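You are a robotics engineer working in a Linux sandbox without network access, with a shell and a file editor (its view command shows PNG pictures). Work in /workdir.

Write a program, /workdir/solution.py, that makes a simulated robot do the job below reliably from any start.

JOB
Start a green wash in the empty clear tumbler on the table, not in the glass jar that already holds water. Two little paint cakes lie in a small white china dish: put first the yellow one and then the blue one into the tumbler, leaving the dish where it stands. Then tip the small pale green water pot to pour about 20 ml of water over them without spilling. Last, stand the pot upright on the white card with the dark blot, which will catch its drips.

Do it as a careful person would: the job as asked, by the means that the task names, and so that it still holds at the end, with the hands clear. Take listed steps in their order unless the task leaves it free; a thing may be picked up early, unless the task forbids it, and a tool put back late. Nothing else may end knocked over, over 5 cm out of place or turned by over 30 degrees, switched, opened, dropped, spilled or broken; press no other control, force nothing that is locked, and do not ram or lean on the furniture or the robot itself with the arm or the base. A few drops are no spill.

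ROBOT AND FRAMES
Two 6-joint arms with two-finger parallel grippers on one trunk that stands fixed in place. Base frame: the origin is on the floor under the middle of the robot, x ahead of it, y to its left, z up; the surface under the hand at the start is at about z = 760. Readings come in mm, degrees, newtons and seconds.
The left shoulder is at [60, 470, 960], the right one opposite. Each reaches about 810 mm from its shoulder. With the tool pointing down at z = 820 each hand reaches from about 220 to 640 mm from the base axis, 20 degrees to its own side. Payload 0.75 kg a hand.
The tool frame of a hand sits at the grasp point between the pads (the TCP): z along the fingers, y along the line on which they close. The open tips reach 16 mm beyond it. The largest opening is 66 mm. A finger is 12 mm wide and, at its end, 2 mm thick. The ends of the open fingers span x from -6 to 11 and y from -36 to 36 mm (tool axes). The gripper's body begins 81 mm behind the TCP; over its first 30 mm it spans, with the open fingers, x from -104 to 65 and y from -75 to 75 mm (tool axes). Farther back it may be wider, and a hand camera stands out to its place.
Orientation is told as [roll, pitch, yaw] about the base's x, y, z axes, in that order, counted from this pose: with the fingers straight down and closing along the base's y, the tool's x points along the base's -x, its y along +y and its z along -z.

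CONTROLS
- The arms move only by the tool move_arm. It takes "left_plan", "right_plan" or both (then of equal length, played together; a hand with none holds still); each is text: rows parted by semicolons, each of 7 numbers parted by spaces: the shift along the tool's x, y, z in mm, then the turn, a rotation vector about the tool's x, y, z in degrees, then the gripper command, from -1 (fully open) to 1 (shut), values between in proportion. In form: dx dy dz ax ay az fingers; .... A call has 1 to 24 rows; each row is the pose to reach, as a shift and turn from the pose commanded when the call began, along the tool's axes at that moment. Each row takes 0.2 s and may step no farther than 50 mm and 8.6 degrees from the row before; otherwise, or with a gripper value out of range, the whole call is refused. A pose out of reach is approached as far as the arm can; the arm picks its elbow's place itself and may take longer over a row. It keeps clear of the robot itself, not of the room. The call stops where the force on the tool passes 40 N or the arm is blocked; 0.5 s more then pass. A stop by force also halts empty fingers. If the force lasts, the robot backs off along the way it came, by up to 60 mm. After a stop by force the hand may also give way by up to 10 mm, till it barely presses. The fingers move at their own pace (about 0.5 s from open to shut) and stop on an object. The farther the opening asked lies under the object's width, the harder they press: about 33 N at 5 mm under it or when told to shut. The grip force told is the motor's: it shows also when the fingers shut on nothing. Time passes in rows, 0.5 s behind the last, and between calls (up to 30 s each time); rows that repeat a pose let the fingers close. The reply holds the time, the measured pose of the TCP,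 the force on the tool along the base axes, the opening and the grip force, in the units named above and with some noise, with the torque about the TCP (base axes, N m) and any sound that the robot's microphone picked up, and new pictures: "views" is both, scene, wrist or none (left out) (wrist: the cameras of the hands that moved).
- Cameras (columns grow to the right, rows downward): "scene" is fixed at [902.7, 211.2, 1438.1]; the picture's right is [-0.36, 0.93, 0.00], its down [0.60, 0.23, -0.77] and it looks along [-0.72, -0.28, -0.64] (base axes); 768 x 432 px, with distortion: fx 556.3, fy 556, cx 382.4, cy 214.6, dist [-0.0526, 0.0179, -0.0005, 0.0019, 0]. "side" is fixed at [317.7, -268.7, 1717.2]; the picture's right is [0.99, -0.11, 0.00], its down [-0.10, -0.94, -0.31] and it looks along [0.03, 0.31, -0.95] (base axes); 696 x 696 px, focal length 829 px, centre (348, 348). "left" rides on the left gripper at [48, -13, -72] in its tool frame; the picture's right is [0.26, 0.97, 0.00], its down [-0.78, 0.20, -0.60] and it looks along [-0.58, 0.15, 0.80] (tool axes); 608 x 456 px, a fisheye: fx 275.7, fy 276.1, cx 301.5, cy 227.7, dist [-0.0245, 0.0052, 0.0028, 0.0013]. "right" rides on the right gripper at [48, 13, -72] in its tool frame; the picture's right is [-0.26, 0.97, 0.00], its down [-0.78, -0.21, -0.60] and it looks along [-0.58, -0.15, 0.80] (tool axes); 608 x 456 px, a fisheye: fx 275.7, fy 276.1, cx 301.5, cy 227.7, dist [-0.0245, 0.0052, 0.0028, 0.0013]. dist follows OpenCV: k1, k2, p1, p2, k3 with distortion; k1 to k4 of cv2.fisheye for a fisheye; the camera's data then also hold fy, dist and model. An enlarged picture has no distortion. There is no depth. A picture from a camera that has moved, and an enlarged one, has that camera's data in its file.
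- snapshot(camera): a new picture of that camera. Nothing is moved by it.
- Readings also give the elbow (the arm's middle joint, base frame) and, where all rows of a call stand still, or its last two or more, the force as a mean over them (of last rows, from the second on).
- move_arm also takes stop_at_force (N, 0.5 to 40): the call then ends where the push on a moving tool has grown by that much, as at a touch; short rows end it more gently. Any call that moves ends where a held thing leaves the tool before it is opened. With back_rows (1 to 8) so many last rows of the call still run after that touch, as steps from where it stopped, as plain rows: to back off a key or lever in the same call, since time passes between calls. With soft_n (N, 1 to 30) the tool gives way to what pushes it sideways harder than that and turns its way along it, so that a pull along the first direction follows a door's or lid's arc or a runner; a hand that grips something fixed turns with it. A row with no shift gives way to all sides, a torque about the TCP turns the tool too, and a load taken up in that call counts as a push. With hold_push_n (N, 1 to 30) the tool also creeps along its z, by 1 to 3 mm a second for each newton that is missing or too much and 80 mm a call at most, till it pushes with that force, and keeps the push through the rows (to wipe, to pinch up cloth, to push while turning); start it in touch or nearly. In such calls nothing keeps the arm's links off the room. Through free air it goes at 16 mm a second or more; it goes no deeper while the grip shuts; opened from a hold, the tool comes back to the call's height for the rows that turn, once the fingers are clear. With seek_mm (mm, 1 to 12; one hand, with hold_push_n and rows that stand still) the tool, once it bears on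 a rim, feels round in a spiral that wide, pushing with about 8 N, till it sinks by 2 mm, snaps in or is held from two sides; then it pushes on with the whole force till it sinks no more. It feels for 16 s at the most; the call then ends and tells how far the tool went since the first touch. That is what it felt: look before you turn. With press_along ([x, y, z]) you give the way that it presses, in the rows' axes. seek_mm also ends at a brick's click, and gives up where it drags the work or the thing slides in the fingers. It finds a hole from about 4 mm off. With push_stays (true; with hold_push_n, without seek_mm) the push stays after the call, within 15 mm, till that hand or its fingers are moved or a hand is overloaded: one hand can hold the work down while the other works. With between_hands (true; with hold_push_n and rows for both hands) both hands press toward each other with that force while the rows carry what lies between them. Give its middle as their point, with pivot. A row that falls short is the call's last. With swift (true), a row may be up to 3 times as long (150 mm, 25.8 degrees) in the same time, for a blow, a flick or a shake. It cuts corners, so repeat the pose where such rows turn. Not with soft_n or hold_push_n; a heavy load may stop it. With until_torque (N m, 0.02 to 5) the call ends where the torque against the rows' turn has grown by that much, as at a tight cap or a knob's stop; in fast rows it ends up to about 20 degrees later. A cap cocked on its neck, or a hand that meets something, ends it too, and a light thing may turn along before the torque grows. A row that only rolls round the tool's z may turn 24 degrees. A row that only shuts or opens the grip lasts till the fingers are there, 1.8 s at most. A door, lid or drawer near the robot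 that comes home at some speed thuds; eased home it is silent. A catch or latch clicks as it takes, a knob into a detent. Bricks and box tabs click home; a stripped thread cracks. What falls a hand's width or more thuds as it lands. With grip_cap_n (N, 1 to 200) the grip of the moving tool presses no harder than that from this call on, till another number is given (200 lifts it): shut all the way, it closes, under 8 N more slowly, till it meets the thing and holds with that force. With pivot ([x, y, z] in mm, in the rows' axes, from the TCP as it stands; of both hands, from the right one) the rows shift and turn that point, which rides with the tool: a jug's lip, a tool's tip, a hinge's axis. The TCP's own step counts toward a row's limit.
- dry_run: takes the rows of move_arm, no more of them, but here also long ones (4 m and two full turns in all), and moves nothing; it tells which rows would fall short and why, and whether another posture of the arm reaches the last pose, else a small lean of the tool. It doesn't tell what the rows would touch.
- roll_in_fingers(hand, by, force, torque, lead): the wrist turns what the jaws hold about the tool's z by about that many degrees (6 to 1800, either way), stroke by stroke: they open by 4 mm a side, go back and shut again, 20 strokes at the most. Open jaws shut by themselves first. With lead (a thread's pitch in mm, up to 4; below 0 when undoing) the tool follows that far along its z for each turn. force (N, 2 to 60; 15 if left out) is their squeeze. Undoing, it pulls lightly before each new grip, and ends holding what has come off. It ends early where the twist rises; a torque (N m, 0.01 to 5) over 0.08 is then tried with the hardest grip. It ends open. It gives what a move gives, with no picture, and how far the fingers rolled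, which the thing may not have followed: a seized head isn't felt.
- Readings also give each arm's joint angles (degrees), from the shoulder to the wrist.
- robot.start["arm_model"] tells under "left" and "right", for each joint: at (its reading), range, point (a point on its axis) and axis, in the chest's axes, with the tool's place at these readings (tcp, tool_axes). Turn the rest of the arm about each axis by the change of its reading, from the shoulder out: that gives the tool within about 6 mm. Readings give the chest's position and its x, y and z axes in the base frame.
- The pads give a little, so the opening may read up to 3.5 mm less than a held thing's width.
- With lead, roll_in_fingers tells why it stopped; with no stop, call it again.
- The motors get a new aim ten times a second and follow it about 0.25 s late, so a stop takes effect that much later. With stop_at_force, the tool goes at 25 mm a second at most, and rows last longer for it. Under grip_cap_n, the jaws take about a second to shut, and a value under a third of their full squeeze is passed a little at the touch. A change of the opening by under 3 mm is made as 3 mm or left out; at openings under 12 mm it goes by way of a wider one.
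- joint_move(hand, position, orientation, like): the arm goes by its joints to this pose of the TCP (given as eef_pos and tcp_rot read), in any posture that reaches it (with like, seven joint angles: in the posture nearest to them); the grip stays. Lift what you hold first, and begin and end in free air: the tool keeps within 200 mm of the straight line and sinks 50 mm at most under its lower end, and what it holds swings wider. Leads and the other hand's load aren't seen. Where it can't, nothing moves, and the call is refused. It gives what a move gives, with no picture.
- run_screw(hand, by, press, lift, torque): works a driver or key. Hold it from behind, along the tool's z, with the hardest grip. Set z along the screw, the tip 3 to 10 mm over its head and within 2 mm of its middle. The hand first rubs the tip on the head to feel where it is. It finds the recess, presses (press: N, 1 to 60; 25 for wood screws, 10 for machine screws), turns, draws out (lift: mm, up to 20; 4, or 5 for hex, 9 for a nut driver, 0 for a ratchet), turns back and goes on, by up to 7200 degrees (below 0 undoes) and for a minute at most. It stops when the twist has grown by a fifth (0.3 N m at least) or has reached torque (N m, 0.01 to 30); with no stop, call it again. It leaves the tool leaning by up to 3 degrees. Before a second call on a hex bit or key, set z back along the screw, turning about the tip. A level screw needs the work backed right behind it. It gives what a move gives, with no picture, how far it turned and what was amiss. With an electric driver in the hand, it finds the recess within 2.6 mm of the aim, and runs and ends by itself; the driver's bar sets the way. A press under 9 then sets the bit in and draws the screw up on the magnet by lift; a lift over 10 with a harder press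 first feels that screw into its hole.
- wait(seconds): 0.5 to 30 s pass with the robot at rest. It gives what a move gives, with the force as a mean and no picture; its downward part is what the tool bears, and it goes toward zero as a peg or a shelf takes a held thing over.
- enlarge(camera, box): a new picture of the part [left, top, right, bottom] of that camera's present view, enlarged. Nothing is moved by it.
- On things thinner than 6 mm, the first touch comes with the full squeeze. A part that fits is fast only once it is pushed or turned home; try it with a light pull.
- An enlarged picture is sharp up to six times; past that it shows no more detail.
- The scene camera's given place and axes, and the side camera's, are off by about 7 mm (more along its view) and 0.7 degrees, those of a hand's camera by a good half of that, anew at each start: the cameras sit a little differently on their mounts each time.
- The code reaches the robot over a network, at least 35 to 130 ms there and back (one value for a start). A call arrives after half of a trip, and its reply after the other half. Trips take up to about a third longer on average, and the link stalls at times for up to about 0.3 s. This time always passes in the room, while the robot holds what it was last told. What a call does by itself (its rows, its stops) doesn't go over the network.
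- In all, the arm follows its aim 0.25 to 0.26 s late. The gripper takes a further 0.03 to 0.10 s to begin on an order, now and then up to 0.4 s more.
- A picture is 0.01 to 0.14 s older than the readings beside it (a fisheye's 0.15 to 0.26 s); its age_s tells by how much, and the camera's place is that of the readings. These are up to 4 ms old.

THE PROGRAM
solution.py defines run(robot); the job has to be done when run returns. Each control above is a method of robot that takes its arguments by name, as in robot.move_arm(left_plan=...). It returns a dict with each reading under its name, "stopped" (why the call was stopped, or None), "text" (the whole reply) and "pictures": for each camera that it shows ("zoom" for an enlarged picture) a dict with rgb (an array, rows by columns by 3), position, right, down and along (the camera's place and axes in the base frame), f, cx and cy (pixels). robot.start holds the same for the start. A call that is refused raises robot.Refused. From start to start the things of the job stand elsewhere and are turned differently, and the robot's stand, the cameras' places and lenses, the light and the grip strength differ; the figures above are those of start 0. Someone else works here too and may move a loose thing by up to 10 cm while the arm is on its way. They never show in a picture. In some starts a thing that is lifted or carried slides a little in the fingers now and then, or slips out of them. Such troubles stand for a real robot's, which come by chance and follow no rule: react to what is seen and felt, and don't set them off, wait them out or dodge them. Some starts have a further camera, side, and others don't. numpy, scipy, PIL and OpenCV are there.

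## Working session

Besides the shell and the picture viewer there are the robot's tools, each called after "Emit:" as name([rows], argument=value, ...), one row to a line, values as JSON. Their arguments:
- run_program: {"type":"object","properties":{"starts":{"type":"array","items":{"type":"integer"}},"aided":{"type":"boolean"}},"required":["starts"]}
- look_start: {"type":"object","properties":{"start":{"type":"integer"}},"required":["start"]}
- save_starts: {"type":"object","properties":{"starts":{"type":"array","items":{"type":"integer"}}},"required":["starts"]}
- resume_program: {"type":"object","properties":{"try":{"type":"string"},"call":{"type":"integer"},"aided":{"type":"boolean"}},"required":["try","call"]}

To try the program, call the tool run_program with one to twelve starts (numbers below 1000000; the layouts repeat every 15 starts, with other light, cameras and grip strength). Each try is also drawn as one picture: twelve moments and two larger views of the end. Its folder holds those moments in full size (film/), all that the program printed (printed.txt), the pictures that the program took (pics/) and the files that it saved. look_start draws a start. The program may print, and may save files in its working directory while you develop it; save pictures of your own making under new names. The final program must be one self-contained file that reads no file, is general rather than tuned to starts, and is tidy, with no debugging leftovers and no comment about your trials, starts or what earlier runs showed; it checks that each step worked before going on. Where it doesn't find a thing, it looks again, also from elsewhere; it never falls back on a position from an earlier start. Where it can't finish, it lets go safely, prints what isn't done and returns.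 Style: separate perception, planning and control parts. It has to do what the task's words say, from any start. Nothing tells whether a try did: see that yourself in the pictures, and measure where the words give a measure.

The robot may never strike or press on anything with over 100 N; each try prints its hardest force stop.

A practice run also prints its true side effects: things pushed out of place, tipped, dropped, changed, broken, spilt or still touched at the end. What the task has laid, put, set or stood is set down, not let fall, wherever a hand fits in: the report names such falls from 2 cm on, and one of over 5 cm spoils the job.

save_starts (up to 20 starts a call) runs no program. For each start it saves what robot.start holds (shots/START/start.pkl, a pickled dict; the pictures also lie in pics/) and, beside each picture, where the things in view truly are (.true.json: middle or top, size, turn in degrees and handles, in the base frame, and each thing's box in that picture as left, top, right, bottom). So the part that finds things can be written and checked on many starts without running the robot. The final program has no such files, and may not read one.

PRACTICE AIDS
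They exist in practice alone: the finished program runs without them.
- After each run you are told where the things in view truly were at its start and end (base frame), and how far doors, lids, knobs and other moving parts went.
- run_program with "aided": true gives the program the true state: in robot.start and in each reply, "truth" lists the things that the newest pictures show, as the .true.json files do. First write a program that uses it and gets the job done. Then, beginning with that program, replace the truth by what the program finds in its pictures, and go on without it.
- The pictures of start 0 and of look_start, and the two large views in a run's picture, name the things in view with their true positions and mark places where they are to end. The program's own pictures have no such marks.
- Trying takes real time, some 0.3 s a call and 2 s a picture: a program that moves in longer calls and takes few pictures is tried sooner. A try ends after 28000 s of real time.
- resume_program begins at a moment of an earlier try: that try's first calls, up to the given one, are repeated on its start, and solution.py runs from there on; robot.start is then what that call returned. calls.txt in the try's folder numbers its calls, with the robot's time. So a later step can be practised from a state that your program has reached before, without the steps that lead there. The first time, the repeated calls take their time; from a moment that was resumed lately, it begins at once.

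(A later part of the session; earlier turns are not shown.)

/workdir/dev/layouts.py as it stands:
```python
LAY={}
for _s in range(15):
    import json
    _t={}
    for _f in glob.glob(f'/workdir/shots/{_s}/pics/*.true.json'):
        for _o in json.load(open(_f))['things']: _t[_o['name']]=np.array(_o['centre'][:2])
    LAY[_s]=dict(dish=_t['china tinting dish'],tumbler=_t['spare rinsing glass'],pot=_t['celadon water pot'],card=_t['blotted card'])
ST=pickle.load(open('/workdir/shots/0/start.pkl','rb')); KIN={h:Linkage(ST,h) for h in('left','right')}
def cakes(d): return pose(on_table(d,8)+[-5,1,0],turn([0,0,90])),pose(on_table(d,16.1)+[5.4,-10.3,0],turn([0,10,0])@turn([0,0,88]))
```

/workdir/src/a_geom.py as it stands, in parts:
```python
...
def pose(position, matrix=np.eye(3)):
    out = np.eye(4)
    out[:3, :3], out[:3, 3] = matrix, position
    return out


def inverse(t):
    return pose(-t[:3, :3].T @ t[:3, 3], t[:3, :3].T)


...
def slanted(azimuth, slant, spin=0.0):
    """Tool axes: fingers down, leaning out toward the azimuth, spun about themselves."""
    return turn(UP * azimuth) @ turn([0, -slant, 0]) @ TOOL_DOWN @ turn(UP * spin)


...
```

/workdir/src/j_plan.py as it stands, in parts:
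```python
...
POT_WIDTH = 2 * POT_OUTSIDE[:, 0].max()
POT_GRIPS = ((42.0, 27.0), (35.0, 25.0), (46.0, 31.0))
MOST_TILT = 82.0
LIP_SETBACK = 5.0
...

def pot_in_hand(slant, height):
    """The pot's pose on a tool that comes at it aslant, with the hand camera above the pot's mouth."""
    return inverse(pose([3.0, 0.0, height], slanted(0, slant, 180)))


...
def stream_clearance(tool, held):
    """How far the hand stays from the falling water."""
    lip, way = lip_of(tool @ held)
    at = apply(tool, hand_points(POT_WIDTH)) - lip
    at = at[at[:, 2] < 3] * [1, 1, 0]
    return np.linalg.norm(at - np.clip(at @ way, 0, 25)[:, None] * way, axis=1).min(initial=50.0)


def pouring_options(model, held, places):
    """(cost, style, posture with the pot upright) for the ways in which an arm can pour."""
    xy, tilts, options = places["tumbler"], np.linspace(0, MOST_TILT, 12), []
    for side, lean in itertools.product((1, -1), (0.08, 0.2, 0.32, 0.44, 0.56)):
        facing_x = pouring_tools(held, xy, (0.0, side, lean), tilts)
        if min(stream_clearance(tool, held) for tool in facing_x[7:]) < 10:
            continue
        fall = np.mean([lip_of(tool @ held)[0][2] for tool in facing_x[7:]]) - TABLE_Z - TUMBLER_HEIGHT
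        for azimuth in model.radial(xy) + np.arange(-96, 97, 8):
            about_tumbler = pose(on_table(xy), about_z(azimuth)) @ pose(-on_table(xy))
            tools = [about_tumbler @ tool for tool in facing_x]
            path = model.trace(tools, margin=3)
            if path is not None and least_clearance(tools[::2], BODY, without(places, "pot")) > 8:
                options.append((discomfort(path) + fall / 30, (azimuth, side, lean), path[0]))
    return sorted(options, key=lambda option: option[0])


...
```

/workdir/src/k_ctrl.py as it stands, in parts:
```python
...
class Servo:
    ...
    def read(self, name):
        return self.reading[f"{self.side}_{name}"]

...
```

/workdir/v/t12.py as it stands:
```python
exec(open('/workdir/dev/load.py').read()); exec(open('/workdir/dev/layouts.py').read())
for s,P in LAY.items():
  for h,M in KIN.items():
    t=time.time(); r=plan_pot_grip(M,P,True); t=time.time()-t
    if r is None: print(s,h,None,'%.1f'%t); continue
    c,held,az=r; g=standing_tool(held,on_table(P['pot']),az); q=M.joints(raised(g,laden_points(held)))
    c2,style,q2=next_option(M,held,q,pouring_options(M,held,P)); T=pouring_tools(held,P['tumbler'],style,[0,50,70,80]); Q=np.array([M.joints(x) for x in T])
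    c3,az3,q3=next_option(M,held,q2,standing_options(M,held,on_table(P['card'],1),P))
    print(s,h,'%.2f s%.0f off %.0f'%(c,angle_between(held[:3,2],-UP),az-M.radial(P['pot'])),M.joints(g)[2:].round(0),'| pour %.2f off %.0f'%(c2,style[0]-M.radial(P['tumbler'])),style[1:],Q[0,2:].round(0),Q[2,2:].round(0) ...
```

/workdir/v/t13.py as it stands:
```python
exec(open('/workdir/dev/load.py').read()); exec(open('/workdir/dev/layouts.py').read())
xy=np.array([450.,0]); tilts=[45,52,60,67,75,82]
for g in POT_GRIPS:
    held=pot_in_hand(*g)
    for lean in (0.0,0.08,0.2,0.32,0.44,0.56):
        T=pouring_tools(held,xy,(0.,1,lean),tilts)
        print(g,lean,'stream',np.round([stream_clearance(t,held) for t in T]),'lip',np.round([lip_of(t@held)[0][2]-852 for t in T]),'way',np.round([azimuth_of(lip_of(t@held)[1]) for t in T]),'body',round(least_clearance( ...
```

```bash
cd /workdir; python3 - <<'E'
p='src/j_plan.py'; s=open(p).read()
s=s.replace('''def pot_in_hand(slant, height):
    """The pot's pose on a tool that comes at it aslant, with the hand camera above the pot's mouth."""
    return inverse(pose([3.0, 0.0, height], slanted(0, slant, 180)))''','''def pot_in_hand(slant, height, spin):
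    """The pot's pose on a tool that comes at it aslant."""
    return inverse(pose([3.0, 0.0, height], slanted(0, slant, spin)))''')
s=s.replace("POT_GRIPS = ((42.0, 27.0), (35.0, 25.0), (46.0, 31.0))","POT_GRIPS = ((55.0, 27.0, 0),)")
s=s.replace("(0.08, 0.2, 0.32, 0.44, 0.56)","(-0.2, -0.1, 0.0, 0.1, 0.2)")
open(p,'w').write(s)
p='v/t13.py'; s=open(p).read()
s=s.replace("for g in POT_GRIPS","for g in [(47,25,0),(55,27,0),(58,29,0)]").replace("(0.0,0.08,0.2,0.32,0.44,0.56)","(-.2,-.1,0,0.1,0.2)")
open(p,'w').write(s)
E
python3 v/t13.py; python3 v/t12.py | grep -v None
```

```text
(47, 25, 0) -0.2 stream [16. 19. 22. 25. 32. 43.] lip [46. 41. 36. 30. 22. 20.] way [-107. -114. -123. -134. -155. -180.] body 68 wrist x [-109.  -91.  -71.]
(47, 25, 0) -0.1 stream [13. 16. 19. 22. 25. 32.] lip [46. 42. 36. 32. 25. 17.] way [-110. -115. -122. -130. -142. -158.] body 58 wrist x [-119. -108.  -96.]
(47, 25, 0) 0 stream [ 9. 13. 16. 18. 21. 24.] lip [47. 43. 37. 33. 27. 21.] way [-113. -117. -123. -128. -136. -144.] body 55 wrist x [-128. -122. -117.]
(47, 25, 0) 0.1 stream [ 6.  9. 12. 15. 17. 20.] lip [47. 43. 38. 33. 28. 23.] way [-116. -119. -123. -127. -133. -138.] body 49 wrist x [-136. -135. -135.]
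(47, 25, 0) 0.2 stream [ 1.  5.  9. 11. 13. 15.] lip [46. 43. 38. 33. 28. 25.] way [-119. -122. -125. -128. -131. -134.] body 40 wrist x [-143. -146. -149.]
(55, 27, 0) -0.2 stream [13. 16. 19. 21. 24. 28.] lip [45. 41. 36. 32. 26. 20.] way [ -99. -104. -111. -117. -127. -139.] body 64 wrist x [-135. -121. -105.]
(55, 27, 0) -0.1 stream [10. 13. 16. 19. 21. 23.] lip [45. 42. 37. 32. 27. 23.] way [-103. -107. -112. -117. -124. -131.] body 58 wrist x [-143. -134. -125.]
(55, 27, 0) 0 stream [ 6. 10. 13. 15. 18. 20.] lip [45. 42. 37. 33. 28. 24.] way [-107. -110. -114. -118. -122. -127.] body 52 wrist x [-150. -146. -142.]
(55, 27, 0) 0.1 stream [ 4.  6.  9. 12. 14. 16.] lip [44. 41. 37. 33. 27. 24.] way [-111. -113. -116. -119. -122. -125.] body 44 wrist x [-156. -155. -155.]
(55, 27, 0) 0.2 stream [ 0.  2.  6.  8. 11. 12.] lip [45. 43. 40. 37. 31. 29.] way [-115. -116. -118. -120. -122. -124.] body 37 wrist x [-161. -163. -166.]
(58, 29, 0) -0.2 stream [11. 14. 17. 20. 22. 24.] lip [44. 40. 36. 31. 27. 22.] way [ -97. -101. -107. -113. -121. -130.] body 62 wrist x [-144. -131. -117.]
(58, 29, 0) -0.1 stream [ 8. 11. 15. 17. 19. 21.] lip [44. 40. 36. 32. 27. 23.] way [-101. -105. -109. -113. -119. -126.] body 56 wrist x [-151. -143. -135.]
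(58, 29, 0) 0 stream [ 5.  8. 11. 14. 16. 18.] lip [44. 40. 36. 32. 27. 24.] way [-105. -108. -111. -114. -119. -123.] body 49 wrist x [-157. -154. -150.]
(58, 29, 0) 0.1 stream [ 3.  5.  8. 10. 13. 14.] lip [44. 40. 36. 33. 27. 25.] way [-109. -111. -114. -116. -119. -122.] body 42 wrist x [-162. -162. -163.]
(58, 29, 0) 0.2 stream [ 1.  1.  4.  7.  9. 11.] lip [46. 45. 41. 38. 34. 30.] way [-113. -114. -116. -118. -119. -121.] body 36 wrist x [-166. -169. -171.]
0 right 2.65 s55 off 48 [  97.   84.   48. -130.] | pour 1.20 off 48 (1, -0.1) [ 75.  66.  51. -99.] [69. 53. 50.  9.] lip [43. 30. 24.] | 0.72 [ 116.   65.   65. -127.] 0.3
1 right 2.65 s55 off 40 [  95.   91.   41. -128.] | pour 1.24 off 40 (1, -0.1) [ 73.  66.  43. -93.] [65. 50. 44. 19.] lip [43. 30. 24.] | 0.66 [ 110.   79.   43. -115.] 0.2
2 right 2.61 s55 off 40 [  94.   90.   41. -127.] | pour 1.12 off 48 (1, -0.2) [  90.   71.   49. -108.] [80. 46. 48. 18.] lip [42. 30. 22.] | 0.74 [ 117.   59.   71. -131.] 0.2
3 left 2.61 s55 off -64 [ 97. -71.  59. 134.] | pour 1.19 off -72 (-1, -0.2) [132. -59.  69. 141.] [133. -51.  58.  25.] lip [42. 30. 22.] | 0.70 [ 92. -63.  66. 115.] 0.3
4 left 3.64 s55 off 24 [ 59.  71.  26. -88.] | pour 1.21 off 32 (1, -0.2) [  90.   78.   33. -102.] [76. 39. 38. 39.] lip [42. 30. 22.] | 1.08 [ 67.  57.  30. -72.] 0.1
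5 right 2.68 s55 off 40 [  92.   89.   41. -125.] | pour 1.21 off 40 (1, -0.1) [ 77.  68.  42. -96.] [69. 52. 43. 16.] lip [43. 30. 24.] | 0.71 [ 115.   70.   58. -123.] 0.2
6 right 2.94 s55 off 32 [  83.   89.   33. -117.] | pour 1.34 off 32 (1, -0.1) [ 70.  64.  35. -84.] [59. 44. 40. 32.] lip [43. 30. 24.] | 0.75 [ 118.   76.   51. -122.] 0.2
7 right 2.90 s55 off 40 [ 104.   95.   42. -136.] | pour 1.35 off 32 (1, -0.1) [ 71.  65.  35. -85.] [60. 44. 39. 31.] lip [43. 30. 24.] | 0.82 [ 118.   65.   65. -128.] 0.3
8 right 2.49 s55 off 48 [  98.   84.   48. -131.] | pour 1.10 off 56 (1, -0.2) [  92.   68.   57. -113.] [85. 48. 53.  8.] lip [42. 30. 22.] | 0.65 [ 115.   70.   58. -123.] 0.2
9 right 2.51 s55 off 48 [  93.   82.   48. -127.] | pour 1.11 off 56 (1, -0.2) [  89.   67.   57. -111.] [82. 47. 54.  9.] lip [42. 30. 22.] | 0.66 [ 111.   64.   65. -124.] 0.2
10 right 2.54 s55 off 40 [  90.   87.   41. -123.] | pour 1.13 off 48 (1, -0.2) [  88.   70.   50. -107.] [78. 45. 49. 19.] lip [42. 30. 22.] | 0.64 [ 107.   73.   51. -116.] 0.2
11 right 2.71 s55 off 40 [  86.   85.   41. -121.] | pour 1.20 off 40 (1, -0.1) [ 80.  69.  42. -97.] [72. 53. 43. 15.] lip [43. 30. 24.] | 0.73 [ 118.   70.   58. -125.] 0.2
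12 right 2.64 s55 off 40 [  88.   86.   41. -122.] | pour 1.17 off 40 (1, -0.2) [  84.   71.   42. -100.] [71. 41. 45. 31.] lip [42. 30. 22.] | 0.69 [ 113.   70.   58. -122.] 0.2
13 right 2.81 s55 off 32 [  95.   99.   34. -129.] | pour 1.35 off 32 (1, -0.1) [ 70.  64.  35. -84.] [58. 43. 40. 32.] lip [43. 30. 24.] | 0.68 [ 101.   76.   43. -109.] 0.2
14 right 2.51 s55 off 48 [  96.   84.   48. -130.] | pour 1.11 off 48 (1, -0.2) [  91.   71.   49. -109.] [82. 47. 48. 17.] lip [42. 30. 22.] | 0.66 [ 113.   70.   58. -122.] 0.2
```

```bash
cd /workdir; python3 - <<'E'
p='src/j_plan.py'; s=open(p).read()
s=s.replace("POT_GRIPS = ((55.0, 27.0, 0),)","POT_GRIPS = ((41.0, 27.0, 180), (46.0, 31.0, 180), (35.0, 25.0, 180))")
s=s.replace("(-0.2, -0.1, 0.0, 0.1, 0.2)","(0.0, 0.08, 0.16, 0.24)")
s=s.replace("np.clip(at @ way, 0, 25)","np.clip(at @ way, 0, 10)")
s=s.replace("MOST_TILT = 82.0","MOST_TILT = 78.0")
open(p,'w').write(s)
p='v/t13.py'; s=open(p).read()
s=s.replace("for g in [(47,25,0),(55,27,0),(58,29,0)]","for g in POT_GRIPS[:2]").replace("(-.2,-.1,0,0.1,0.2)","(0,.08,.16,.24)")
open(p,'w').write(s)
E
python3 v/t13.py; python3 v/t12.py | grep -v None
```

```text
(41.0, 27.0, 180) 0 stream [ 7. 11. 15. 19. 23. 38.] lip [44. 40. 36. 32. 26. 17.] way [-118. -124. -132. -140. -152. -180.] body 38 wrist x [-111. -104.  -98.]
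(41.0, 27.0, 180) 0.08 stream [ 4.  9. 12. 16. 19. 23.] lip [44. 40. 36. 33. 28. 22.] way [-120. -125. -131. -137. -145. -155.] body 34 wrist x [-118. -116. -115.]
(41.0, 27.0, 180) 0.16 stream [ 2.  6.  9. 12. 15. 19.] lip [44. 40. 36. 33. 29. 25.] way [-123. -126. -131. -135. -141. -147.] body 30 wrist x [-126. -127. -130.]
(41.0, 27.0, 180) 0.24 stream [ 1.  2.  6.  9. 12. 14.] lip [44. 40. 36. 32. 29. 25.] way [-125. -128. -131. -135. -139. -143.] body 27 wrist x [-132. -137. -142.]
(46.0, 31.0, 180) 0 stream [ 4.  7. 11. 14. 17. 21.] lip [44. 40. 35. 31. 27. 23.] way [-114. -118. -124. -130. -138. -147.] body 41 wrist x [-127. -122. -118.]
(46.0, 31.0, 180) 0.08 stream [ 1.  4.  8. 11. 14. 17.] lip [44. 40. 35. 31. 28. 24.] way [-116. -120. -124. -129. -135. -141.] body 38 wrist x [-134. -133. -133.]
(46.0, 31.0, 180) 0.16 stream [ 0.  2.  5.  8. 11. 13.] lip [44. 40. 34. 31. 28. 25.] way [-119. -122. -125. -129. -133. -137.] body 33 wrist x [-140. -142. -145.]
(46.0, 31.0, 180) 0.24 stream [ 0.  0.  2.  5.  8. 10.] lip [44. 40. 35. 30. 27. 26.] way [-121. -124. -126. -129. -132. -135.] body 30 wrist x [-146. -150. -155.]
0 right 2.07 s41 off 40 [97. 67. 34. 75.] | pour 1.31 off 24 (-1, 0.0) [ 67.  34.  39. 127.] [58. 30. 42. 11.] lip [41. 30. 20.] | 0.38 [124.  58.  39.  81.] 0.5
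1 right 2.26 s41 off 40 [91. 62. 35. 81.] | pour 1.47 off 16 (-1, 0.0) [ 63.  25.  36. 142.] [51. 21. 41. 26.] lip [41. 30. 20.] | 0.41 [103.  51.  41.  93.] 0.4
2 right 1.93 s41 off 48 [84. 57. 42. 80.] | pour 1.21 off 40 (-1, 0.0) [ 73.  43.  48. 104.] [ 67.  41.  49. -13.] lip [41. 30. 20.] | 0.33 [127.  57.  46.  74.] 0.4
3 left 1.80 s41 off -64 [ 97. -56.  51. -61.] | pour 1.16 off -64 (1, 0.0) [125. -52.  57. -59.] [125. -53.  54.  60.] lip [41. 30. 20.] | 0.31 [ 89. -47.  62. -79.] 0.5
4 left 3.23 s41 off 16 [ 50.  25.  31. 143.] | pour 1.26 off 24 (-1, 0.0) [ 73.  36.  37. 124.] [65. 32. 39.  9.] lip [41. 30. 20.] | 0.80 [ 51.  27.  46. 138.] 0.3
5 right 2.14 s41 off 40 [87. 60. 36. 84.] | pour 1.37 off 24 (-1, 0.0) [ 62.  32.  41. 129.] [52. 28. 44. 13.] lip [41. 30. 20.] | 0.37 [118.  57.  39.  85.] 0.4
6 right 2.91 s41 off 40 [71. 51. 40. 96.] | pour 2.01 off 16 (-1, 0.0) [ 52.  22.  41. 146.] [36. 18. 48. 30.] lip [41. 30. 20.] | 0.41 [117.  56.  39.  85.] 0.3
7 right 2.64 s41 off 40 [99. 68. 33. 73.] | pour 1.83 off 16 (-1, 0.0) [ 54.  23.  40. 145.] [39. 19. 46. 29.] lip [41. 30. 20.] | 0.43 [127.  59.  39.  80.] 0.4
8 right 1.85 s41 off 56 [89. 57. 47. 71.] | pour 1.19 off 48 (-1, 0.0) [76. 46. 53. 95.] [ 73.  44.  53. -23.] lip [41. 30. 20.] | 0.30 [111.  52.  53.  76.] 0.4
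9 right 1.87 s41 off 48 [90. 59. 41. 76.] | pour 1.19 off 40 (-1, 0.0) [ 78.  45.  47. 102.] [ 74.  43.  47. -15.] lip [41. 30. 20.] | 0.32 [116.  55.  46.  79.] 0.4
10 right 1.95 s41 off 40 [84. 58. 36. 86.] | pour 1.21 off 32 (-1, 0.0) [ 76.  42.  41. 112.] [69. 38. 42. -4.] lip [41. 30. 20.] | 0.34 [102.  51.  48.  86.] 0.4
11 right 2.12 s41 off 40 [81. 56. 37. 89.] | pour 1.33 off 24 (-1, 0.0) [ 65.  33.  40. 128.] [56. 29. 43. 12.] lip [41. 30. 20.] | 0.38 [122.  58.  39.  83.] 0.4
12 right 2.07 s41 off 40 [83. 57. 37. 87.] | pour 1.28 off 24 (-1, 0.0) [ 70.  35.  38. 126.] [61. 31. 40. 10.] lip [41. 30. 20.] | 0.37 [117.  56.  39.  85.] 0.4
13 right 2.91 s41 off 48 [81. 55. 43. 82.] | pour 2.10 off 16 (-1, 0.0) [ 51.  22.  41. 146.] [35. 18. 48. 30.] lip [41. 30. 20.] | 0.41 [93. 48. 43. 98.] 0.4
14 right 1.88 s41 off 48 [93. 61. 40. 73.] | pour 1.20 off 40 (-1, 0.0) [ 75.  44.  48. 103.] [ 70.  42.  48. -14.] lip [41. 30. 20.] | 0.31 [113.  54.  46.  81.] 0.4
```

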